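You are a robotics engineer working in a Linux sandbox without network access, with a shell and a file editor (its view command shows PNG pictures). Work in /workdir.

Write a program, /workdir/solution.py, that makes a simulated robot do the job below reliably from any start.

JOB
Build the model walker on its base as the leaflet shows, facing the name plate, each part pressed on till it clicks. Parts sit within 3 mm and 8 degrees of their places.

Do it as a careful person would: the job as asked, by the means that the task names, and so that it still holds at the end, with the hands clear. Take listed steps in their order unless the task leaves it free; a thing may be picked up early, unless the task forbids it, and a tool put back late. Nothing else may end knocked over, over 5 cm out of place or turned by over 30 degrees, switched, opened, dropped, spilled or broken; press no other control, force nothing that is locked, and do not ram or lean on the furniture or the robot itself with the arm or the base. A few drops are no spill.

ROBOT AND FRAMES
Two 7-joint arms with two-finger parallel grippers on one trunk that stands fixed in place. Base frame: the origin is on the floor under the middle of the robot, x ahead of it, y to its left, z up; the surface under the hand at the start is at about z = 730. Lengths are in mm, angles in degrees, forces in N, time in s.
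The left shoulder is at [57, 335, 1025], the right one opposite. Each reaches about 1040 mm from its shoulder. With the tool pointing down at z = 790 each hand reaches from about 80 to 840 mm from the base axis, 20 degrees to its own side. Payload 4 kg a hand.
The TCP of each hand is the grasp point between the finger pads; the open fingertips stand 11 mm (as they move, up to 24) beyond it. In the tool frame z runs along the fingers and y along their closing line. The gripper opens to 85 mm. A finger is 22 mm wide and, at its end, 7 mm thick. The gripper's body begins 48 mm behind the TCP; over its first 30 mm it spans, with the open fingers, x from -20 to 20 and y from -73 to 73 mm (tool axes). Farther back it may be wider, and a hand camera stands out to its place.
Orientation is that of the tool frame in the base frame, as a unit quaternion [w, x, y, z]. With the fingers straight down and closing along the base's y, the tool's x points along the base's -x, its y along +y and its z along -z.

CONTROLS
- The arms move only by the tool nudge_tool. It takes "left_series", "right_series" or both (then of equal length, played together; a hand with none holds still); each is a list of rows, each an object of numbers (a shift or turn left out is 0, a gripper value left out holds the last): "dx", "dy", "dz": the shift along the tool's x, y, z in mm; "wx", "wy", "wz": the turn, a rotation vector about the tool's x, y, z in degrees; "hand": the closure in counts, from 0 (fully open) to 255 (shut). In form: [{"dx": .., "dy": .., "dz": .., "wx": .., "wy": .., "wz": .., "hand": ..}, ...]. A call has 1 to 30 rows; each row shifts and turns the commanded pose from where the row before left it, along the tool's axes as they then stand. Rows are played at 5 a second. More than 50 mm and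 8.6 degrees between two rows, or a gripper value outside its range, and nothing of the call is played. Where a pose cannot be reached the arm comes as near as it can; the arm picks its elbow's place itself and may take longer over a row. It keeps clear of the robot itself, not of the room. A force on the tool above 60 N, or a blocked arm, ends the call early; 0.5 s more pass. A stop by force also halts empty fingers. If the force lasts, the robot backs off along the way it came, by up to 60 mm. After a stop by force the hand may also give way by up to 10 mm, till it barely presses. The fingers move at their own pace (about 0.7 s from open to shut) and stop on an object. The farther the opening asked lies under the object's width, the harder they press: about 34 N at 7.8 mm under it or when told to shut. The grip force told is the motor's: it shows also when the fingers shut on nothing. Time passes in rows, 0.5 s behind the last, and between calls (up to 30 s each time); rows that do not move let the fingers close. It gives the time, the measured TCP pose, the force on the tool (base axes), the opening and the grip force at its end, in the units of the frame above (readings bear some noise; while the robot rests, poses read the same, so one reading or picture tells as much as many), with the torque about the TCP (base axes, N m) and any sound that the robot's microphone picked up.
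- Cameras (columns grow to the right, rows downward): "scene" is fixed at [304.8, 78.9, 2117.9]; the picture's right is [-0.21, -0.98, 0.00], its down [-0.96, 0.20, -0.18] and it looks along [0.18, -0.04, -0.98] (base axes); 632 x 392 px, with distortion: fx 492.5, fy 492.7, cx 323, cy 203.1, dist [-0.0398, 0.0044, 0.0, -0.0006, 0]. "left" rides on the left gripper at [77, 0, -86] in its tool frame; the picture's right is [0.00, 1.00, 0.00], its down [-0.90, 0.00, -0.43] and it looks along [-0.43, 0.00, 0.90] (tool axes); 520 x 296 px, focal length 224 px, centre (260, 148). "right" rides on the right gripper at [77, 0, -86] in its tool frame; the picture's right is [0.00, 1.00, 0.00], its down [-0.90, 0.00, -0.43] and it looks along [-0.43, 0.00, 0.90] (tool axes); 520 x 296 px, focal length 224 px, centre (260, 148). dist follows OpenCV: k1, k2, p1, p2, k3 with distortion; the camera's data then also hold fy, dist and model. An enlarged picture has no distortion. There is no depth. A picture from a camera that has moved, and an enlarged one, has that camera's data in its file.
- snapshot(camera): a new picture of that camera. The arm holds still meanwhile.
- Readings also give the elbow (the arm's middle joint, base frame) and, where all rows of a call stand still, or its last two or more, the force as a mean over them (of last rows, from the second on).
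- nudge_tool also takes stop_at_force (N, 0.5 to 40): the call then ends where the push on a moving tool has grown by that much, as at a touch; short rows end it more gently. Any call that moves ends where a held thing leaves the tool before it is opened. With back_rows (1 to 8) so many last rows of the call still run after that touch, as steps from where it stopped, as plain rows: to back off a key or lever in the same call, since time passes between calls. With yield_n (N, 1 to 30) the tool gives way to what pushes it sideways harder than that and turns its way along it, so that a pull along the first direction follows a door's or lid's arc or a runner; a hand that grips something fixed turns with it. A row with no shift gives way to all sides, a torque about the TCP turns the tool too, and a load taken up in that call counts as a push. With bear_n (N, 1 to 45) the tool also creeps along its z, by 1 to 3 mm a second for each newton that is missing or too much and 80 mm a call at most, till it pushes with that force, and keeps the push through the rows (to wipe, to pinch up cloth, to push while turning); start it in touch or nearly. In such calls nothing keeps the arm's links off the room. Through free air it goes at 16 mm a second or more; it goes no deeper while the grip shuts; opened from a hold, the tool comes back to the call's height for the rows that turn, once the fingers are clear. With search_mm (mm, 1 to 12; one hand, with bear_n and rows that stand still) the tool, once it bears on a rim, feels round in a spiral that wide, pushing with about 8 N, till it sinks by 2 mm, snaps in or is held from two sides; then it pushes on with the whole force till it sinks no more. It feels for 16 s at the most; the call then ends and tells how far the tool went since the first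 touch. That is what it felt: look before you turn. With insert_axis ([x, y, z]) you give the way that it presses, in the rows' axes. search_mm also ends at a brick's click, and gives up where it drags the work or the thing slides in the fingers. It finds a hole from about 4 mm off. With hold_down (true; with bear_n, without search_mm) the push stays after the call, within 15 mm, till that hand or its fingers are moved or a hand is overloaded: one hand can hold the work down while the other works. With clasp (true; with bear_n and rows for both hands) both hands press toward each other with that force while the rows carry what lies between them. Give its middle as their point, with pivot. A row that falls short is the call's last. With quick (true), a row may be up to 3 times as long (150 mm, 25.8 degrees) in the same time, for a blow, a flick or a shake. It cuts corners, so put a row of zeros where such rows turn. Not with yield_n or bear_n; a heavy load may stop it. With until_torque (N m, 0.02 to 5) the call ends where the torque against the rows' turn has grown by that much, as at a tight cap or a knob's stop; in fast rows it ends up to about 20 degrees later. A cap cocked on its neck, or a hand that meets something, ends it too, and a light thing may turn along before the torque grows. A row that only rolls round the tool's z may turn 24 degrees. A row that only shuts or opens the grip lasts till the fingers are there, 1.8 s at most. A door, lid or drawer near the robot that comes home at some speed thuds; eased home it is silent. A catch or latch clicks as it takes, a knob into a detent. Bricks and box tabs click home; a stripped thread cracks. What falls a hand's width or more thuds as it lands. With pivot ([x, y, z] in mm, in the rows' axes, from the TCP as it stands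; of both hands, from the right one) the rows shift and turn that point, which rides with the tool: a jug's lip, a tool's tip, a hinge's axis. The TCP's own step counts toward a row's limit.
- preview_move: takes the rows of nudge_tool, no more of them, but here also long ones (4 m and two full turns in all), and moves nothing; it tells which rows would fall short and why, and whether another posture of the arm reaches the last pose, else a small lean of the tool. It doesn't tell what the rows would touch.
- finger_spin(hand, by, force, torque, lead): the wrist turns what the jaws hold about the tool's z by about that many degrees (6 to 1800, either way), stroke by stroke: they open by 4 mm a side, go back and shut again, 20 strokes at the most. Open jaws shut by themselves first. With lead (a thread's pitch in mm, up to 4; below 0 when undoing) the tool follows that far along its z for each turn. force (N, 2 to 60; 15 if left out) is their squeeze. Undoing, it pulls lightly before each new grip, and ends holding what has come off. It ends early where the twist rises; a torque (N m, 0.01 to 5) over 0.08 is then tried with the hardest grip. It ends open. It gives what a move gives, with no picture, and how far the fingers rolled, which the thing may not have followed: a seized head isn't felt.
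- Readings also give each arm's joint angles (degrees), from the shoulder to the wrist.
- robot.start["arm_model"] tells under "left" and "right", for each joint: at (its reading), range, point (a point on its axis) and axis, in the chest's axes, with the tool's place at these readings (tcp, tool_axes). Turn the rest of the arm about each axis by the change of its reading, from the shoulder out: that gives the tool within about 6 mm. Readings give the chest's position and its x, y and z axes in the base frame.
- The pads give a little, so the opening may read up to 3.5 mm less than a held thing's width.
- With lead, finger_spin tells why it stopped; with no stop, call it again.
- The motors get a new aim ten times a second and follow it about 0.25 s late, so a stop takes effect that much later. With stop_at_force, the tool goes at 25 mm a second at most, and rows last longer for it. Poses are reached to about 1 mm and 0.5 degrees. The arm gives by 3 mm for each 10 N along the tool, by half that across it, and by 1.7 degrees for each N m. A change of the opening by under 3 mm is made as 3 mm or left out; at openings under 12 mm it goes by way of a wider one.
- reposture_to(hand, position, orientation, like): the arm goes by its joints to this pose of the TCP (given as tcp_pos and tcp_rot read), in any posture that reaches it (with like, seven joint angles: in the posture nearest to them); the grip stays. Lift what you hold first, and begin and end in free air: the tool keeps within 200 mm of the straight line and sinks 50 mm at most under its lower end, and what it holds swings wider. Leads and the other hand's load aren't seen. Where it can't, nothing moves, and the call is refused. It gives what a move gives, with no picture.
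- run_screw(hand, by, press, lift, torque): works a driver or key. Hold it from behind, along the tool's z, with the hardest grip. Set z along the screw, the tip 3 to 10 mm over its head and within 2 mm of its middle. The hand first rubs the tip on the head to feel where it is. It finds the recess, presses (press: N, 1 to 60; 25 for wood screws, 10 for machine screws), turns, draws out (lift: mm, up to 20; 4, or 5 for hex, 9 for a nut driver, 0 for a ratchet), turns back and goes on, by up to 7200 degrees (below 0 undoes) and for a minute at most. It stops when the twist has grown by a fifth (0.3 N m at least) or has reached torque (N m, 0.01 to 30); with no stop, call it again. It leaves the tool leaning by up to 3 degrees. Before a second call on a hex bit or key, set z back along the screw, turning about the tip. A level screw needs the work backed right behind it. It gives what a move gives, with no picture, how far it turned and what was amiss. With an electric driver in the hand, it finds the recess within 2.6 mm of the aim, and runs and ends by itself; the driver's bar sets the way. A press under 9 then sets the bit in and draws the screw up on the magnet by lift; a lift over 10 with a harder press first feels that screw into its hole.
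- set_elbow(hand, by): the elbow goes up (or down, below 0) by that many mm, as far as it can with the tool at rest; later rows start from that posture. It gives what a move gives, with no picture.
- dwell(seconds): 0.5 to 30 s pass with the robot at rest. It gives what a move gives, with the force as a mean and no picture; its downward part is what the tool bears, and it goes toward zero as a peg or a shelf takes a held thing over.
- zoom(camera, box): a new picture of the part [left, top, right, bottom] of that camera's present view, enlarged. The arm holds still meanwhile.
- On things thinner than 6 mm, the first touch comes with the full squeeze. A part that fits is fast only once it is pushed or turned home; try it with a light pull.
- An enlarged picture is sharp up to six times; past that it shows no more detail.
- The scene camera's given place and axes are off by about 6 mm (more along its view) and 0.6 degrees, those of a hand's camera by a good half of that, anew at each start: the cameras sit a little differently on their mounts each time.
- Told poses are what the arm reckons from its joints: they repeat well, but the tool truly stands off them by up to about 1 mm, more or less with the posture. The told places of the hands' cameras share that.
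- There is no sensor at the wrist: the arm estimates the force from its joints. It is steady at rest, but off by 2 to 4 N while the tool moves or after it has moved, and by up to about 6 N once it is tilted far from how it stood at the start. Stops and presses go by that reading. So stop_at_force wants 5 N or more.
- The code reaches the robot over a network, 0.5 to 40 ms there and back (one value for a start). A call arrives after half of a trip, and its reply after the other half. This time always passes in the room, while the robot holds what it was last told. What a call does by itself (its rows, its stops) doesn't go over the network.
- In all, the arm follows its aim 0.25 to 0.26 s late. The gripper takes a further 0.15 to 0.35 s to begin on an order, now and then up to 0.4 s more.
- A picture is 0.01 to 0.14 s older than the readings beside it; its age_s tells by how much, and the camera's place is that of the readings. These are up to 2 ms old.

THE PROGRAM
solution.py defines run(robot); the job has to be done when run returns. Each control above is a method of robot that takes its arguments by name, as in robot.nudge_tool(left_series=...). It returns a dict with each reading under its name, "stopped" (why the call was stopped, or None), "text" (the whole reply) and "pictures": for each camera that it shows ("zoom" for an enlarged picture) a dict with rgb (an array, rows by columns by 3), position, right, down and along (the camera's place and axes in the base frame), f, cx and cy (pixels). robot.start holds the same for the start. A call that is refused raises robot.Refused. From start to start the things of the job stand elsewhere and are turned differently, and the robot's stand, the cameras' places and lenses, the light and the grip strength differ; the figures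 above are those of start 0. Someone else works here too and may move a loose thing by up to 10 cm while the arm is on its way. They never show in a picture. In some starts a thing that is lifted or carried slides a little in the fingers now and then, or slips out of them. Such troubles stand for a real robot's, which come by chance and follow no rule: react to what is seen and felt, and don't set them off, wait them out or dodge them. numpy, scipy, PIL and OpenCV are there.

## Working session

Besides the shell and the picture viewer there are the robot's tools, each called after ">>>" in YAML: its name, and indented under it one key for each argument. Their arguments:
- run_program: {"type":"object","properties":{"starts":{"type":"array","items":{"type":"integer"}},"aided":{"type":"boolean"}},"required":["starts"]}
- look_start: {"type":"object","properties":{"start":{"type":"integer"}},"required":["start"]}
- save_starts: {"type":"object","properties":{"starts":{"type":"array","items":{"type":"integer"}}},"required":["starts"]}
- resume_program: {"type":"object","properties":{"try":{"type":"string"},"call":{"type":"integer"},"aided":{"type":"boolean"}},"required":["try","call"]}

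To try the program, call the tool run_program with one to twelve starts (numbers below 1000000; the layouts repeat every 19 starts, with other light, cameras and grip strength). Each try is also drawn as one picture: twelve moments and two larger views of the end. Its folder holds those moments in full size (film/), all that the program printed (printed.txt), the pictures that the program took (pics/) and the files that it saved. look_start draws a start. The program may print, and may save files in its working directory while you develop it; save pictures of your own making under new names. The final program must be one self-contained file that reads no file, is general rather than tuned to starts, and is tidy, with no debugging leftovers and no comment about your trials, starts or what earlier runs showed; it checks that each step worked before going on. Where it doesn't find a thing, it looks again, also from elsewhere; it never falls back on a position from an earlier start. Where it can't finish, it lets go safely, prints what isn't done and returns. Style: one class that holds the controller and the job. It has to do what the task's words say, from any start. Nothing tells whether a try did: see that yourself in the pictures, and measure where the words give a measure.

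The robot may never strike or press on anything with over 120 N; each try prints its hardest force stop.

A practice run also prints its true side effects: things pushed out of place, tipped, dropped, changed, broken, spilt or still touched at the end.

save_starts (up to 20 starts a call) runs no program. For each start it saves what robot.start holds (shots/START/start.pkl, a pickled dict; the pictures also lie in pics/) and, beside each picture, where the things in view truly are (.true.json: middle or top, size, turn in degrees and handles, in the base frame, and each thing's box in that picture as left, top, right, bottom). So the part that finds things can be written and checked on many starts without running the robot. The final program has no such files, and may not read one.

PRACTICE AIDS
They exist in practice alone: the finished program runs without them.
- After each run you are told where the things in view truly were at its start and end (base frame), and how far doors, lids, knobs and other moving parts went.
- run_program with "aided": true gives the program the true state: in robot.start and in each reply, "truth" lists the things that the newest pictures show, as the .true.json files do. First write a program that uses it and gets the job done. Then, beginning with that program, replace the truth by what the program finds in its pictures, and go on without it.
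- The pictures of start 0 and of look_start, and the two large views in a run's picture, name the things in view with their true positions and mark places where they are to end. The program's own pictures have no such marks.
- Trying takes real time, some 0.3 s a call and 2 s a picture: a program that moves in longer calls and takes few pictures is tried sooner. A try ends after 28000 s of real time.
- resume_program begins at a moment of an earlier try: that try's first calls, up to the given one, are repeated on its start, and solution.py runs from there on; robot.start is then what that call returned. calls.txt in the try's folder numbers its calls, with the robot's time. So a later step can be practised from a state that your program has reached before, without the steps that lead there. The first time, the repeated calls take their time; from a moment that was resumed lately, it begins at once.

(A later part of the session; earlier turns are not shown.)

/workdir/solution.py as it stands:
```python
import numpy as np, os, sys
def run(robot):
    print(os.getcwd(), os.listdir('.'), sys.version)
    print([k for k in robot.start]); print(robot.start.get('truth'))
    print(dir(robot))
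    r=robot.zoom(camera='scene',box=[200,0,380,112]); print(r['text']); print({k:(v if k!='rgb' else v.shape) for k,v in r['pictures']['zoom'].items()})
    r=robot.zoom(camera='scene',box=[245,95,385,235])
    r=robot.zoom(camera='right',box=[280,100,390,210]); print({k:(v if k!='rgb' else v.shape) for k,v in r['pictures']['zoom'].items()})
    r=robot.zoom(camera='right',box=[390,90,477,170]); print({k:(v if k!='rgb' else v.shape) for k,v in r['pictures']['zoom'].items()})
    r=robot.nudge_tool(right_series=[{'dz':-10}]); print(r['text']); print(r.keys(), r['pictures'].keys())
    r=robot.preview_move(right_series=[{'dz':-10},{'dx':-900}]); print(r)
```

>>> run_program:
  starts: [0]
  aided: true

```text
start 0: the program ran to its end; ended at 1 s after 6 calls; force stops 0; side effects: none; picture: runs/002_start0/film.png
truly, at the start (base frame, mm): model base middle [583.0, 145.0, 741.0], turned 100.0 degrees; bent model leg middle [713.0, 111.0, 740.0], turned -125.0 degrees; straight model leg middle [730.0, -121.0, 740.0], turned -177.0 degrees; model hip block middle [814.0, -10.0, 742.0], turned -47.0 degrees; model torso middle [592.0, 4.0, 755.0], turned -148.0 degrees; claw arm middle [560.0, -95.0, 745.0], turned 132.0 degrees; lamp arm middle [438.0, 152.0, 742.0], turned 147.0 degrees; model head middle [681.0, -14.0, 740.0], turned 159.0 degrees; blue plug middle [596.0, 315.0, 736.0], turned -90.0 degrees; blue plug middle [596.0, 357.0, 736.0], turned -90.0 degrees; blue patch lead middle [504.0, 336.0, 733.0]; yellow plug middle [596.0, 407.0, 736.0], turned -90.0 degrees; yellow patch lead middle [504.0, 428.0, 733.0]; yellow plug middle [596.0, 449.0, 736.0], turned -90.0 degrees; white plug middle [596.0, 499.0, 736.0], turned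 -90.0 degrees; white patch lead middle [504.0, 521.0, 733.0]
truly, at the end (base frame, mm): model base middle [583.0, 145.0, 741.0], turned 100.0 degrees; bent model leg middle [713.0, 111.0, 740.0], turned -125.0 degrees; straight model leg middle [730.0, -121.0, 740.0], turned -177.0 degrees; model hip block middle [814.0, -10.0, 742.0], turned -47.0 degrees; model torso middle [592.0, 4.0, 755.0], turned -148.0 degrees; claw arm middle [560.0, -95.0, 745.0], turned 132.0 degrees; lamp arm middle [438.0, 152.0, 742.0], turned 147.0 degrees; model head middle [681.0, -14.0, 740.0], turned 159.0 degrees; blue plug middle [596.0, 315.0, 736.0], turned -90.0 degrees; blue plug middle [596.0, 357.0, 736.0], turned -90.0 degrees; blue patch lead middle [504.0, 336.0, 733.0]; yellow plug middle [596.0, 407.0, 736.0], turned -90.0 degrees; yellow patch lead middle [504.0, 428.0, 733.0]; yellow plug middle [596.0, 449.0, 736.0], turned -90.0 degrees; white plug middle [596.0, 499.0, 736.0], turned -90.0 degrees; white patch lead middle [504.0, 521.0, 733.0]
0 mm and 0.0 degrees; no clear posture reaches the last pose from here)', 'truth': [{'name': 'model base', 'centre': [583.0, 145.0, 741.0], 'size': [124.0, 124.0, 23.0], 'yaw': 100.0, 'tilt': 0, 'foot_top_z': [730.0, 753.0]}, {'name': 'bent model leg', 'centre': [713.0, 111.0, 740.0], 'size': [24.0, 44.0, 79.0], 'yaw': -125.0, 'tilt': 94, 'foot_top_z': [726.0, 755.0]}, {'name': 'straight model leg', 'centre': [730.0, -121.0, 740.0], 'size': [24.0, 42.0, 79.0], 'yaw': -177.0, 'tilt': 94, 'foot_top_z': [726.0, 755.0]}, {'name': 'model hip block', 'centre': [814.0, -10.0, 742.0], 'size': [62.0, 28.0, 25.0], 'yaw': -47.0, 'tilt': 0, 'foot_top_z': [730.0, 755.0]}, {'name': 'model torso', 'centre': [592.0, 4.0, 755.0], 'size':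 [76.0, 43.0, 51.0], 'yaw': -148.0, 'tilt': 0, 'foot_top_z': [730.0, 781.0]}, {'name': 'claw arm', 'centre': [560.0, -95.0, 745.0], 'size': [34.0, 55.0, 58.0], 'yaw': 132.0, 'tilt': 99, 'foot_top_z': [724.0, 766.0]}, {'name': 'lamp arm', 'centre': [438.0, 152.0, 742.0], 'size': [34.0, 50.0, 58.0], 'yaw': 147.0, 'tilt': 72, 'foot_top_z': [716.0, 767.0]}, {'name': 'model head', 'centre': [681.0, -14.0, 740.0], 'size': [26.0, 28.0, 21.0], 'yaw': 159.0, 'tilt': 0, 'foot_top_z': [730.0, 751.0]}, {'name': 'blue plug', 'centre': [596.0, 315.0, 736.0], 'size': [12.0, 12.0, 54.0], 'yaw': -90.0, 'tilt': 90, 'foot_top_z': [730.0, 742.0]}, {'name': 'blue plug', 'centre': [596.0, 357.0, 736.0], 'size': [12.0, 12.0, 54.0], 'yaw': -90.0, 'tilt': 90, 'foot_top_z': [730.0, 742.0]}, {'name': 'blue patch lead', 'centre': [504.0, 336.0, 733.0], 'corners': [[454.0, 351.0, 732.0], [451.0, 319.0, 732.0], [571.0, 315.0, 736.0], [571.0, 357.0, 736.0]], 'top_z': 736.0}, {'name': 'yellow plug', 'centre': [596.0, 407.0, 736.0], 'size': [12.0, 12.0, 54.0], 'yaw': -90.0, 'tilt': 90, 'foot_top_z': [730.0, 742.0]}, {'name': 'yellow patch lead', 'centre': [504.0, 428.0, 733.0], 'corners': [[449.0, 441.0, 732.0], [451.0, 411.0, 732.0], [571.0, 407.0, 736.0], [571.0, 449.0, 736.0]], 'top_z': 736.0}, {'name': 'yellow plug', 'centre': [596.0, 449.0, 736.0], 'size': [12.0, 12.0, 54.0], 'yaw': -90.0, 'tilt': 90, 'foot_top_z': [730.0, 742.0]}, {'name': 'white plug', 'centre': [596.0, 499.0, 736.0], 'size': [12.0, 12.0, 54.0], 'yaw': -90.0, 'tilt': 90, 'foot_top_z': [730.0, 742.0]}, {'name': 'white patch lead', 'centre': [504.0, 521.0, 733.0], 'corners': [[455.0, 540.0, 732.0], [453.0, 505.0, 732.0], [571.0, 499.0, 736.0], [571.0, 541.0, 736.0]], 'top_z': 736.0}], 'pictures': {}}
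```

```bash
cd /workdir; ls -R runs/002_start0; cut -c1-900 runs/002_start0/printed.txt; cat runs/002_start0/calls.txt
```

```text
runs/002_start0:
calls.txt
film
film.png
pics
printed.txt
solution.py

runs/002_start0/film:
00_0s.png
01_0s.png
02_0s.png
03_0s.png
04_0s.png
05_0s.png
06_1s.png
07_1s.png
08_1s.png
09_1s.png
10_1s.png
11_1s.png

runs/002_start0/pics:
000_left.json
000_left.png
000_right.json
000_right.png
000_scene.json
000_scene.png
001_zoom.json
001_zoom.png
002_zoom.json
002_zoom.png
003_zoom.json
003_zoom.png
004_zoom.json
004_zoom.png
/workdir/runs/002_start0 ['.link', 'solution.py', 'printed.txt', 'pics'] 3.13.15 (main, Aug  5 2026, 12:25:43) [GCC 15.3.0]
['stopped', 'text', 'time_s', 'left_tcp_pos', 'left_tcp_rot', 'left_wrist_force', 'left_moment', 'left_finger_gap', 'left_gripper_force', 'left_joint angles', 'left_elbow', 'right_tcp_pos', 'right_tcp_rot', 'right_wrist_force', 'right_moment', 'right_finger_gap', 'right_gripper_force', 'right_joint angles', 'right_elbow', 'chest position', 'chest axes', 'truth', 'pictures', 'arm_model']
[{'name': 'model base', 'centre': [583.0, 145.0, 741.0], 'size': [124.0, 124.0, 23.0], 'yaw': 100.0, 'tilt': 0, 'foot_top_z': [730.0, 753.0]}, {'name': 'bent model leg', 'centre': [713.0, 111.0, 740.0], 'size': [24.0, 44.0, 79.0], 'yaw': -125.0, 'tilt': 94, 'foot_top_z': [726.0, 755.0]}, {'name': 'straight model leg', 'centre': [730.0, -121.0, 740.0], 'size': [24.0, 42.0, 79.0], 'yaw': -177.0, 'tilt': 94, 'foot_top_z': [726.0, 755.0]}, {'name': 'model hip block', 'centre': [814.0, -10.0, 742.0], 'size': [62.0, 28.0, 25.0], 'yaw': -47.0, 'tilt': 0, 'foot_top_z': [730.0, 755.0]}, {'name': 'model torso', 'centre': [592.0, 4.0, 755.0], 'size': [76.0, 43.0, 51.0], 'yaw': -148.0, 'tilt': 0, 'foot_top_z': [730.0, 781.0]},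 {'name': 'claw arm', 'centre': [560.0, -95.0, 745.0], 'size': [34.0, 55.0, 58.0], 'yaw': 132.0, 'tilt': 99, 'foot_top_z': [724.0, 766.0]}, {'name': 'lamp arm', 'centre': [438.
['Refused', '__class__', '__delattr__', '__dict__', '__dir__', '__doc__', '__eq__', '__firstlineno__', '__format__', '__ge__', '__getattr__', '__getattribute__', '__getstate__', '__gt__', '__hash__', '__init__', '__init_subclass__', '__le__', '__lt__', '__module__', '__ne__', '__new__', '__reduce__', '__reduce_ex__', '__repr__', '__setattr__', '__sizeof__', '__static_attributes__', '__str__', '__subclasshook__', '__weakref__', '_answer', '_n', 'start']
3.42 times; it has an f, cx and cy of its own
{'position': array([ 304.8,   78.9, 2117.9]), 'right': array([-0.2076, -0.9782,  0.    ]), 'down': array([-0.962 ,  0.2041, -0.1813]), 'along': array([ 0.1774, -0.0376, -0.9834]), 'f': 1686.8, 'cx': 429.9, 'cy': 701.6, 'age_s': 0.098, 'rgb': (389, 632, 3)}
{'position': array([ 430.1, -194.8, 1132.9]), 'right': array([-2.7e-03,  1.0e+00, -8.0e-04]), 'down': array([0.9037, 0.0028, 0.4281]), 'along': array([ 4.281e-01,  4.000e-04, -9.037e-01]), 'f': 602.5, 'cx': 58.2, 'cy': 129.2, 'age_s': 0.051, 'rgb': (296, 520, 3)}
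{'position': array([ 430.1, -194.8, 1132.9]), 'right': array([-2.6e-03,  1.0e+00, -7.0e-04]), 'down': array([0.9037, 0.0027, 0.4282]), 'along': array([ 4.282e-01,  5.000e-04, -9.037e-01]), 'f': 828.4, 'cx': -381.9, 'cy': 214.6, 'age_s': 0.037, 'rgb': (296, 520, 3)}
time_s: 1.3
left_tcp_pos: [547.8, 321.9, 972.8]
left_tcp_rot: [0.0, 0.0, 1.0, 0.001]
left_wrist_force: [0.0, 0.0, -0.1]
left_moment: [0.0, 0.0, 0.01]
left_finger_gap: 85.2
left_gripper_force: 0.1
left_joint angles: [-33.0, 42.1, -63.5, 82.4, 37.8, 78.6, 148.2]
left_elbow: [288.1, 488.8, 1340.8]
right_tcp_pos: [506.6, -194.7, 1056.8]
right_tcp_rot: [0.0, -0.001, 1.0, 0.0]
right_wrist_force: [0.1, 1.3, -1.1]
right_moment: [-0.3, 0.1, 0.06]
right_finger_gap: 85.2
right_gripper_force: 0.1
right_joint angles: [-12.2, 29.1, -48.9, 76.0, 21.6, 84.4, 145.0]
right_elbow: [253.9, -380.1, 1395.0]
right joints allow a turn about the tool's z of: [350.0, -60.0]
chest position: [0.1, -0.2, 1024.8]
chest axes: [[1.0, 0.0, 0.0], [0.0, 1.0, 0.0], [0.0, 0.0, 1.0]]
dict_keys(['stopped', 'text', 'time_s', 'left_tcp_pos', 'left_tcp_rot', 'left_wrist_force', 'left_moment', 'left_finger_gap', 'left_gripper_force', 'left_joint angles', 'left_elbow', 'right_tcp_pos', 'right_tcp_rot', 'right_wrist_force', 'right_moment', 'right_finger_gap', 'right_gripper_force', 'right_joint angles', 'right_elbow', "right joints allow a turn about the tool's z of", 'chest position', 'chest axes', 'truth', 'pictures']) dict_keys([])
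{'stopped': None, 'text': 'right hand would fall short: row 2 (row 2: joint 4, 6 at its end (1 is at the shoulder); short by 715.0 mm and 0.0 degrees; no clear posture reaches the last pose from here)', 'right hand would fall short': 'row 2 (row 2: joint 4, 6 at its end (1 is at the shoulder); short by 715.0 mm and 0.0 degrees; no clear posture reaches the last pose from here)', 'truth': [{'name': 'model base', 'centre': [583.0, 145.0, 741.0], 'size': [124.0, 124.0, 23.0], 'yaw': 100.0, 'tilt': 0, 'foot_top_z': [730.0, 753.0]}, {'name': 'bent model leg', 'centre': [713.0, 111.0, 740.0], 'size': [24.0, 44.0, 79.0], 'yaw': -125.0, 'tilt': 94, 'foot_top_z': [726.0, 755.0]}, {'name': 'straight model leg', 'centre': [730.0, -121.0, 740.0], 'size': [24.0, 42.0, 79.0], 'yaw': -177.0, 'tilt': 94, 'foot_top_z': [726.0, 755.0]}, {'name': 'model hip block', 'centre': [814.0, -10.0, 742.0], 'size': 
1 0.0 s zoom
2 0.0 s zoom
3 0.0 s zoom
4 0.1 s zoom
5 1.3 s nudge_tool
6 1.3 s preview_move
```

View /workdir/runs/002_start0/pics/001_zoom.png

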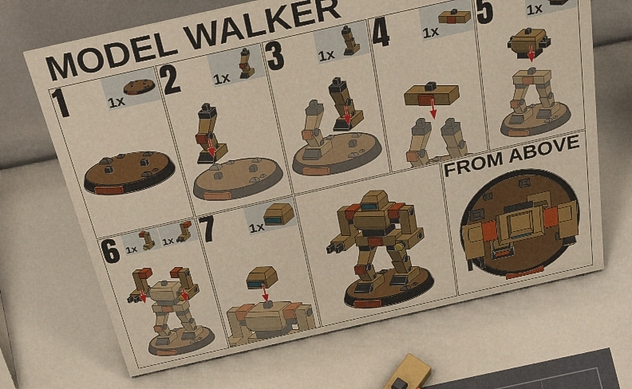

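View /workdir/runs/002_start0/pics/002_zoom.png

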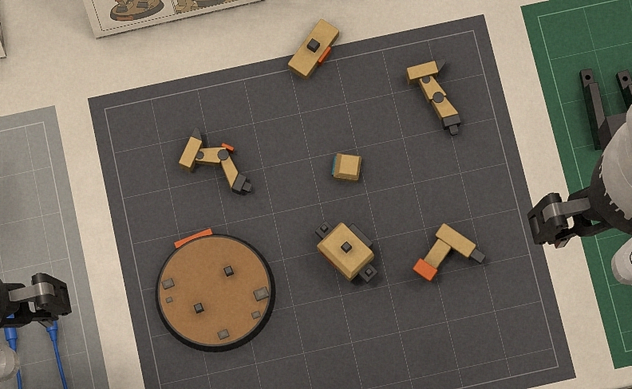

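View /workdir/runs/002_start0/pics/003_zoom.png

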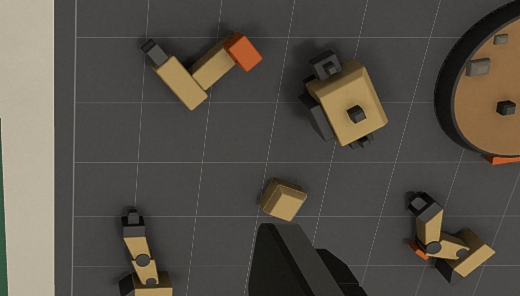

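View /workdir/runs/002_start0/film.png

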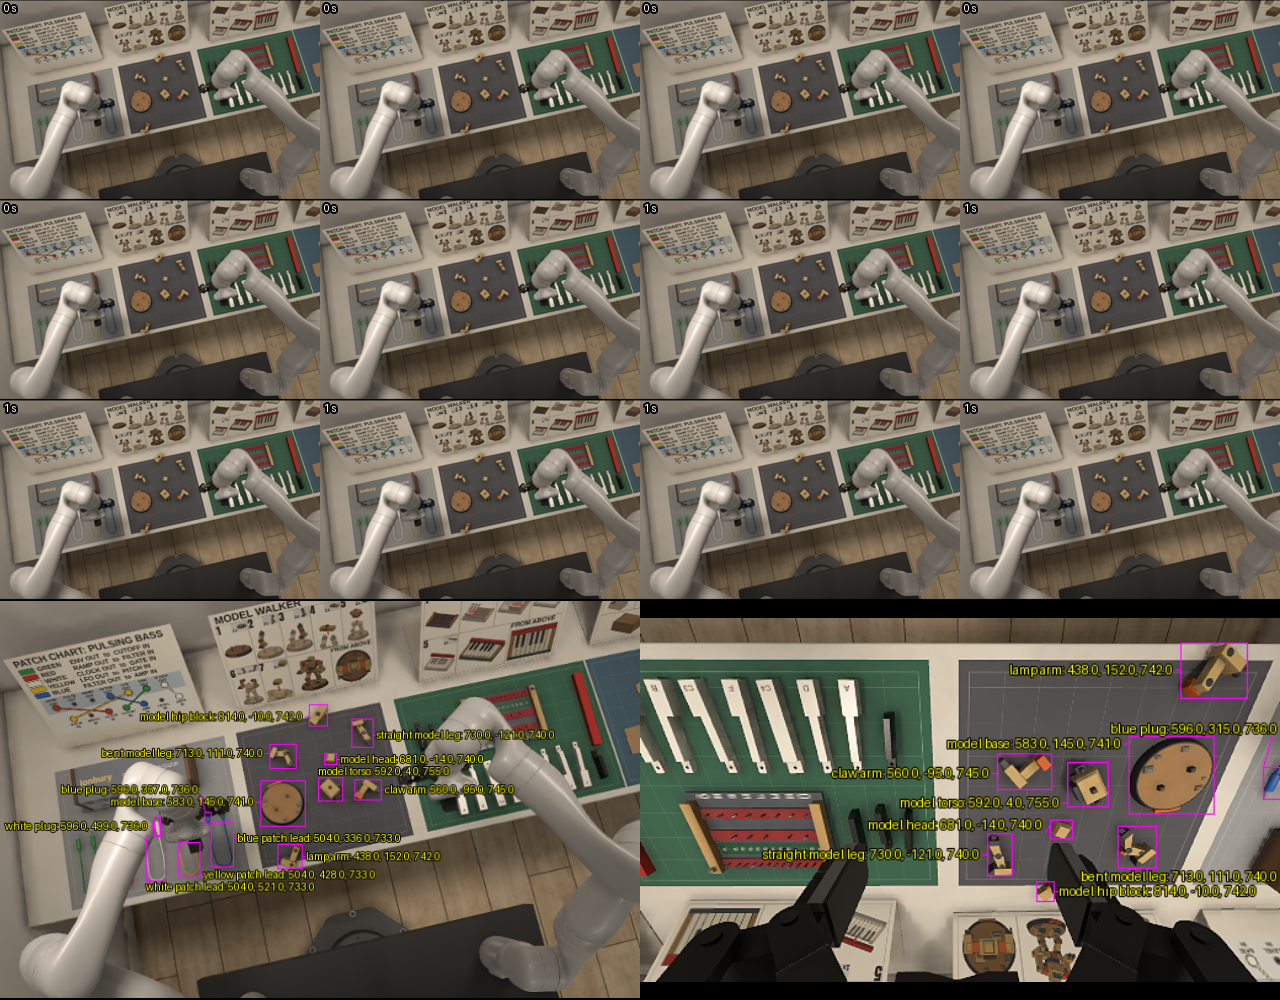

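```bash
mkdir -p /workdir/dev; cd /workdir; cat > dev/lib0.py <<'E'
import numpy as np, pickle, cv2
from scipy.spatial.transform import Rotation as Rot
def Rq(q): return Rot.from_quat([q[1],q[2],q[3],q[0]]).as_matrix()
def qR(R):
    q=Rot.from_matrix(R).as_quat(); return [float(q[3]),float(q[0]),float(q[1]),float(q[2])]
def Rz(a): return Rot.from_euler('z',a,degrees=True).as_matrix()
def Ry(a): return Rot.from_euler('y',a,degrees=True).as_matrix()
def Rx(a): return Rot.from_euler('x',a,degrees=True).as_matrix()
DOWN=np.diag([-1.,1,-1])
CAMP=np.array([77.,0,-86]); CAMA=np.array([-0.4286,0,0.9035])
class B:
    def __init__(s,robot):
        s.r=robot; s.last=robot.start; s.n=0
    def pose(s,h): return np.array(s.last[h+'_tcp_pos']),Rq(s.last[h+'_tcp_rot'])
    def rows(s,p0,R0,p1,R1,step=45,turn=8,hand=None):
        rv=Rot.from_matrix(R0.T@R1).as_rotvec(degrees=True)
        n=int(max(1,np.ceil(np.linalg.norm(p1-p0)/step),np.ceil(np.linalg.norm(rv)/turn)))
        out=[];R=R0
        for i in range(n):
            d=R.T@(p1-p0)/n
            out.append(dict(dx=d[0],dy=d[1],dz=d[2],wx=rv[0]/n,wy=rv[1]/n,wz=rv[2]/n))
            R=R@Rot.from_rotvec(rv/n,degrees=True).as_matrix()
        out=[{k:float(v) for k,v in r.items()} for r in out]
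        if hand is not None: out[0]['hand']=hand
        return out
    def nudge(s,h,rows,**kw):
        for i in range(0,len(rows),30):
            s.last=s.r.nudge_tool(**{h+'_series':rows[i:i+30]},**kw)
            if s.last['stopped']: print('STOP',s.last['stopped']); break
        return s.last
    def go(s,h,p,R,**kw):
        p0,R0=s.pose(h); p=np.array(p,float)
        k2={k:kw.pop(k) for k in ('step','turn','hand') if k in kw}
        s.nudge(h,s.rows(p0,R0,p,R,**k2),**kw)
        p0,R0=s.pose(h)
        print('go',h,p.round(1),'err',(p0-p).round(1),np.degrees(Rot.from_matrix(R0.T@R).magnitude()).round(2),s.last[h+'_joint angles'],s.last[h+'_wrist_force'])
    def camgo(s,h,target,R,dist):
        p=np.array(target)-R@CAMA*dist-R@CAMP
        s.go(h,p,R)
    def look(s,cam,pt,size,name=None):
        "zoom on pt, size mm wide"
        if cam=='scene':
            c=s.r.start['pictures']['scene']; pos,ri,do,al=c['position'],c['right'],c['down'],c['along']; f,cx,cy=c['f'],c['cx'],c['cy'];W,H=632,392
        else:
            p,R=s.pose(cam); pos=p+R@CAMP; al=R@CAMA; ri=R[:,1]; do=np.cross(al,ri); f,cx,cy=223.9,260,148;W,H=520,296
        d=np.array(pt)-pos; z=d@al; u=cx+f*(d@ri)/z; v=cy+f*(d@do)/z
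        w=f*size/z/2; hh=w*H/W
        u=np.clip(u,w,W-w); v=np.clip(v,hh,H-hh)
        r=s.r.zoom(camera=cam,box=[int(round(x)) for x in (u-w,v-hh,u+w,v+hh)])
        pic=r['pictures']['zoom']; s.n+=1
        if name:
            pickle.dump(dict(pic=pic,read={k:v for k,v in s.last.items() if k not in('pictures',)},truth=r.get('truth')),open(name+'.pkl','wb'))
            cv2.imwrite(name+'.png',pic['rgb'][...,::-1])
        return pic
E
cat > dev/e1.py <<'E'
def run(robot):
    b=B(robot)
    for i,(u,v) in enumerate([(222,25),(295,10),(228,50),(280,42)]):
        robot.zoom(camera='scene',box=[u-10,max(0,v-10),u+95,max(0,v-10)+65])
    # leaflet by hand camera
    R=Ry(-35)@DOWN
    b.go('right',[680,20,960],R)
    s=robot.snapshot(camera='right')
    print(s['pictures']['right']['position'])
    for u in range(4):
        for v in range(3):
            robot.zoom(camera='right',box=[100+80*u,20+65*v,100+80*u+120,20+65*v+68])
E
cat dev/lib0.py dev/e1.py > solution.py
```

```text
(no output)
```

>>> run_program:
  starts: [0]

```text
start 0: the program ran to its end; ended at 3 s after 18 calls; force stops 0; side effects: none; picture: runs/003_start0/film.png
truly, at the start (base frame, mm): model base middle [583.0, 145.0, 741.0], turned 100.0 degrees; bent model leg middle [713.0, 111.0, 740.0], turned -125.0 degrees; straight model leg middle [730.0, -121.0, 740.0], turned -177.0 degrees; model hip block middle [814.0, -10.0, 742.0], turned -47.0 degrees; model torso middle [592.0, 4.0, 755.0], turned -148.0 degrees; claw arm middle [560.0, -95.0, 745.0], turned 132.0 degrees; lamp arm middle [438.0, 152.0, 742.0], turned 147.0 degrees; model head middle [681.0, -14.0, 740.0], turned 159.0 degrees; blue plug middle [596.0, 315.0, 736.0], turned -90.0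 degrees; blue plug middle [596.0, 357.0, 736.0], turned -90.0 degrees; blue patch lead middle [504.0, 336.0, 733.0]; yellow plug middle [596.0, 407.0, 736.0], turned -90.0 degrees; yellow patch lead middle [504.0, 428.0, 733.0]; yellow plug middle [596.0, 449.0, 736.0], turned -90.0 degrees; white plug middle [596.0, 499.0, 736.0], turned -90.0 degrees; white patch lead middle [504.0, 521.0, 733.0]
truly, at the end (base frame, mm): model base middle [583.0, 145.0, 741.0], turned 100.0 degrees; bent model leg middle [713.0, 111.0, 740.0], turned -125.0 degrees; straight model leg middle [730.0, -121.0, 740.0], turned -177.0 degrees; model hip block middle [814.0, -10.0, 742.0], turned -47.0 degrees; model torso middle [592.0, 4.0, 755.0], turned -148.0 degrees; lamp arm middle [438.0, 152.0, 742.0], turned 147.0 degrees; model head middle [681.0, -14.0, 740.0], turned 159.0 degrees; blue plug middle [596.0, 315.0, 736.0], turned -90.0 degrees; blue plug middle [596.0, 357.0, 736.0], turned -90.0 degrees; blue patch lead middle [504.0, 336.0, 733.0]; yellow plug middle [596.0, 407.0, 736.0], turned -90.0 degrees; yellow patch lead middle [504.0, 428.0, 733.0]; yellow plug middle [596.0, 449.0, 736.0], turned -90.0 degrees; white plug middle [596.0, 499.0, 736.0], turned -90.0 degrees; white patch lead middle [504.0, 521.0, 733.0]; model walker leaflet middle [979.0, 6.0, 863.0], turned -89.0 degrees
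go right [680.  20. 960.] err [ 1.1 -1.8 -0.4] 0.2 [23.3, 44.5, -28.8, 72.4, 57.3, 51.2, 108.4] [-0.8, -1.0, 0.6]
[568.7  17.4 986.1]
```

```bash
cd /workdir; cat > dev/mont.py <<'E'
import sys,cv2,numpy as np
out,cols=sys.argv[1],int(sys.argv[2]); fs=sys.argv[3:]
ims=[cv2.imread(f) for f in fs]
h=max(i.shape[0] for i in ims); w=max(i.shape[1] for i in ims)
T=[]
for f,i in zip(fs,ims):
    t=np.zeros((h,w,3),np.uint8); t[:i.shape[0],:i.shape[1]]=i
    cv2.putText(t,f.split('/')[-1][:-4],(3,14),0,0.5,(0,255,255),1); T.append(t)
while len(T)%cols: T.append(T[0]*0)
cv2.imwrite(out,np.vstack([np.hstack(T[i:i+cols]) for i in range(0,len(T),cols)]))
E
ls runs/003_start0/pics/*.png; python3 dev/mont.py /tmp/m.png 2 runs/003_start0/pics/00[1-5]*.png
```

```text
runs/003_start0/pics/000_left.png
runs/003_start0/pics/000_right.png
runs/003_start0/pics/000_scene.png
runs/003_start0/pics/001_zoom.png
runs/003_start0/pics/002_zoom.png
runs/003_start0/pics/003_zoom.png
runs/003_start0/pics/004_zoom.png
runs/003_start0/pics/006_right.png
runs/003_start0/pics/007_zoom.png
runs/003_start0/pics/008_zoom.png
runs/003_start0/pics/009_zoom.png
runs/003_start0/pics/010_zoom.png
runs/003_start0/pics/011_zoom.png
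runs/003_start0/pics/012_zoom.png
runs/003_start0/pics/013_zoom.png
runs/003_start0/pics/014_zoom.png
runs/003_start0/pics/015_zoom.png
runs/003_start0/pics/016_zoom.png
runs/003_start0/pics/017_zoom.png
runs/003_start0/pics/018_zoom.png
```

View /tmp/m.png

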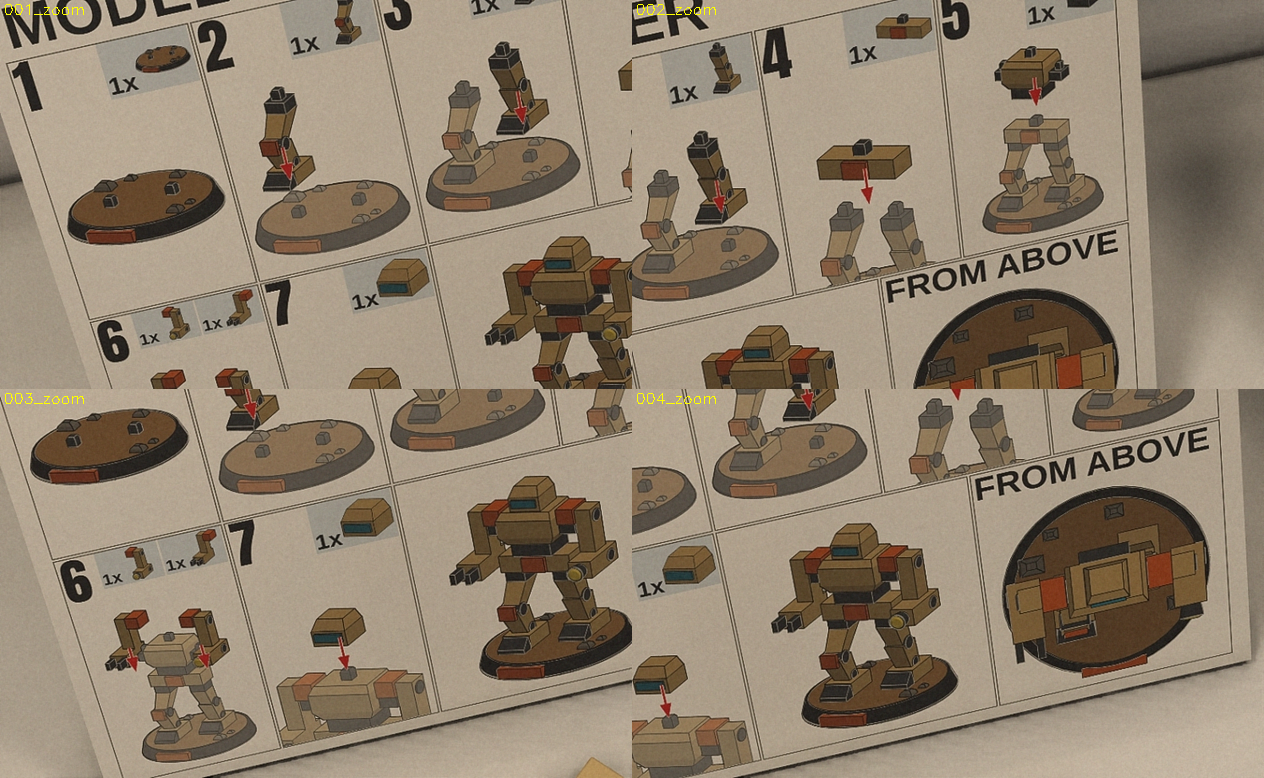

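```bash
cd /workdir; python3 dev/mont.py /tmp/m.png 3 runs/003_start0/pics/00[6-9]*.png runs/003_start0/pics/01*.png
```

```text
(no output)
```

View /tmp/m.png

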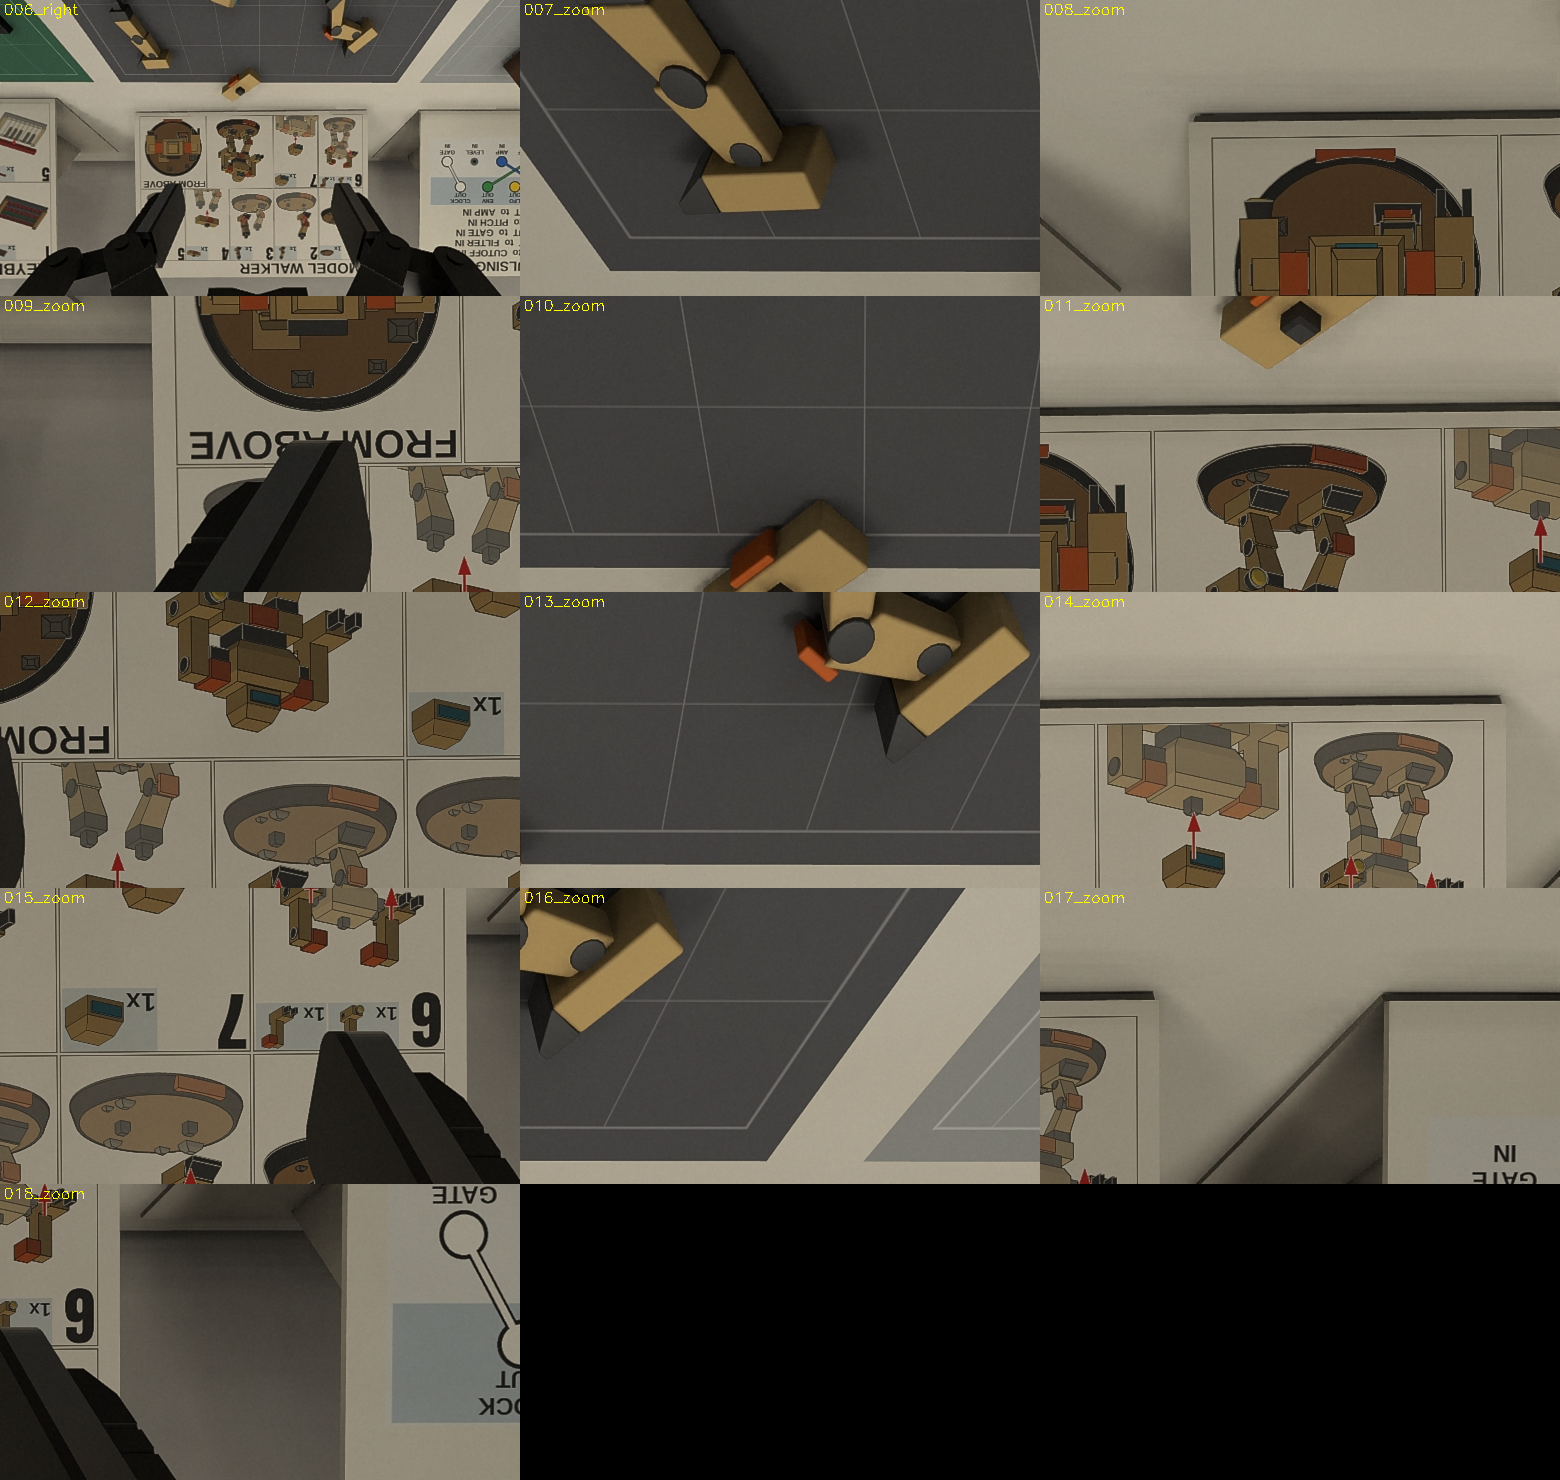

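```bash
cd /workdir; cat > dev/e2.py <<'E'
def run(robot):
    b=B(robot)
    T={t['name']:t for t in robot.start['truth']}
    b.go('left',[450,520,1050],DOWN)
    # camera looks straight down when tool is pitched
    def view(az,el):
        # camera direction: elevation el below horizontal, heading az
        return Rz(az)@Ry(-(64.6-el))@DOWN
    names=['model base','bent model leg','straight model leg','model hip block','model torso','claw arm','lamp arm','model head']
    keys=['base','bent','straight','hip','torso','claw','lamp','head']
    for vi,(az,el) in enumerate([(0,88),(0,45),(60,45),(110,55),(60,85),(-50,45),(-100,55),(-60,85)]):
        R=view(az,el)
        p,_=b.pose('right'); b.go('right',[600,-50,960],R)
        for n,k in zip(names,keys):
            c=np.array(T[n]['centre'])
            b.camgo('right',c,R,240 if el>60 else 270)
            b.look('right',c,260 if k=='base' else 90 if k=='head' else 170,f'{k}_{vi}')
        b.look('right',c,560,f'wide_{vi}')
E
cat dev/lib0.py dev/e2.py > solution.py
```

```text
(no output)
```

>>> run_program:
  starts: [0]
  aided: true

```text
start 0: the program ran to its end; ended at 128 s after 145 calls; force stops 0; side effects: none; picture: runs/004_start0/film.png
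truly, at the start (base frame, mm): model base middle [583.0, 145.0, 741.0], turned 100.0 degrees; bent model leg middle [713.0, 111.0, 740.0], turned -125.0 degrees; straight model leg middle [730.0, -121.0, 740.0], turned -177.0 degrees; model hip block middle [814.0, -10.0, 742.0], turned -47.0 degrees; model torso middle [592.0, 4.0, 755.0], turned -148.0 degrees; claw arm middle [560.0, -95.0, 745.0], turned 132.0 degrees; lamp arm middle [438.0, 152.0, 742.0], turned 147.0 degrees; model head middle [681.0, -14.0, 740.0], turned 159.0 degrees; blue plug middle [596.0, 315.0, 736.0], turned -90.0 degrees; blue plug middle [596.0, 357.0, 736.0], turned -90.0 degrees; blue patch lead middle [504.0, 336.0, 733.0]; yellow plug middle [596.0, 407.0, 736.0], turned -90.0 degrees; yellow patch lead middle [504.0, 428.0, 733.0]; yellow plug middle [596.0, 449.0, 736.0], turned -90.0 degrees; white plug middle [596.0, 499.0, 736.0], turned -90.0 degrees; white patch lead middle [504.0, 521.0, 733.0]
truly, at the end (base frame, mm): model base middle [583.0, 145.0, 741.0], turned 100.0 degrees; bent model leg middle [713.0, 111.0, 740.0], turned -125.0 degrees; straight model leg middle [730.0, -121.0, 740.0], turned -177.0 degrees; model hip block middle [814.0, -10.0, 742.0], turned -47.0 degrees; model torso middle [592.0, 4.0, 755.0], turned -148.0 degrees; claw arm middle [560.0, -95.0, 745.0], turned 132.0 degrees; lamp arm middle [438.0, 152.0, 742.0], turned 147.0 degrees; model head middle [681.0, -14.0, 740.0], turned 159.0 degrees; black piano key middle [688.0, -281.0, 744.0], turned -93.0 degrees; model walker leaflet middle [979.0, 6.0, 863.0], turned -89.0 degrees; white patch lead middle [504.0, 521.0, 733.0]; yellow patch lead middle [504.0, 428.0, 733.0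]; black piano key middle [528.0, -296.0, 744.0], turned -93.0 degrees; white plug middle [596.0, 499.0, 736.0], turned -90.0 degrees; white plug middle [596.0, 541.0, 736.0], turned -90.0 degrees; yellow plug middle [596.0, 449.0, 736.0], turned -90.0 degrees
 -1.6]
go right [502.5 -26.5 880.8] err [-0.5 -0.1  1. ] 0.23 [12.9, 62.4, -73.4, 81.4, 73.2, 94.0, 41.9] [-0.3, -0.3, 0.4]
go right [380.5 220.5 877.8] err [ 1.9 -0.3 -0.3] 0.29 [53.6, 72.1, -66.2, 36.9, 74.0, 105.0, 44.9] [1.5, -0.9, 0.2]
go right [623.5  54.5 875.8] err [-1.9  2.   0.9] 0.1 [29.0, 72.2, -66.3, 37.3, 79.0, 98.1, 68.8] [0.5, 0.4, -1.2]
go right [600. -50. 960.] err [-0.5 -0.5  0.5] 0.25 [13.7, 63.6, -71.1, 41.7, 63.2, 106.5, 27.7] [0.6, -1.1, -1.0]
go right [594.2 208.5 890.3] err [   3.5 -142.    38. ] 0.26 [39.2, 74.1, -62.3, 1.5, 68.5, 112.2, 41.6] [0.0, -1.5, -0.7]
go right [724.2 174.5 889.3] err [-126.7 -107.    37.2] 0.39 [39.3, 74.3, -62.2, 1.2, 68.6, 112.1, 41.7] [-0.2, -1.9, -1.2]
go right [741.2 -57.5 889.3] err [-122.8  105.3   30.5] 0.7 [37.1, 74.8, -61.8, 1.2, 68.4, 110.9, 44.0] [1.9, -0.5, -0.7]
go right [825.2  53.5 891.3] err [-205.2   -6.4   28.4] 0.82 [36.9, 74.8, -61.8, 1.2, 68.4, 110.8, 44.1] [0.9, -0.4, -0.6]
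go right [603.2  67.5 904.3] err [-0.   0.1  0.5] 0.15 [38.3, 75.6, -62.2, 3.1, 68.0, 110.2, 40.7] [-0.8, 0.4, 1.1]
go right [571.2 -31.5 894.3] err [-0.2  2.  -0.6] 0.15 [12.2, 66.2, -69.9, 54.6, 62.3, 97.9, 18.1] [0.2, 0.0, -1.0]
go right [449.2 215.5 891.3] err [-0.3 -2.3 -1.8] 0.17 [56.0, 77.3, -64.9, 1.5, 68.4, 111.0, 23.6] [0.9, -0.6, 0.3]
go right [692.2  49.5 889.3] err [-200.4  134.4   -0.3] 0.27 [52.2, 77.5, -74.2, 1.2, 78.5, 110.5, 27.9] [0.2, -0.4, -0.8]
go right [600. -50. 960.] err [ 0.4 -0.5  1.1] 0.18 [-3.7, 73.7, -100.0, 50.2, 63.9, 100.4, 66.3] [0.4, 2.9, 1.3]
go right [593.7 126.5 872.6] err [ 0.7 -1.3  0.6] 0.35 [18.8, 80.6, -94.9, 32.2, 70.5, 92.7, 66.1] [-0.8, 0.8, -0.3]
go right [723.7  92.5 871.6] err [-84.2  20.1  -0.7] 0.17 [28.7, 80.4, -94.8, 2.7, 73.7, 98.5, 85.2] [-1.0, -0.5, 0.9]
go right [ 740.7 -139.5  871.6] err [-25.2  53.8  -0.4] 0.65 [12.4, 80.3, -93.3, 1.3, 72.8, 104.2, 102.0] [1.3, 0.8, -1.1]
go right [824.7 -28.5 873.6] err [-107.9  -55.9   -2.3] 0.81 [12.5, 80.3, -93.3, 1.2, 72.8, 104.0, 102.0] [0.9, 0.0, -1.9]
go right [602.7 -14.5 886.6] err [-0.4 -0.1  0.1] 0.34 [-1.7, 79.6, -97.1, 54.0, 67.2, 93.0, 64.1] [-0.7, 0.7, 0.4]
go right [ 570.7 -113.5  876.6] err [-0.1 -0.6 -0.2] 0.28 [-16.9, 81.0, -99.2, 71.4, 65.9, 92.1, 61.7] [-0.1, 1.4, -0.6]
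go right [448.7 133.5 873.6] err [ 0.  -0.5 -0. ] 0.43 [10.4, 78.7, -94.7, 71.3, 68.1, 81.8, 37.5] [-1.7, 1.1, 0.9]
go right [691.7 -32.5 871.6] err [-0.7 -0.2  1.2] 0.18 [11.1, 80.3, -93.1, 15.1, 69.9, 100.8, 89.8] [0.0, 1.0, -0.3]
```

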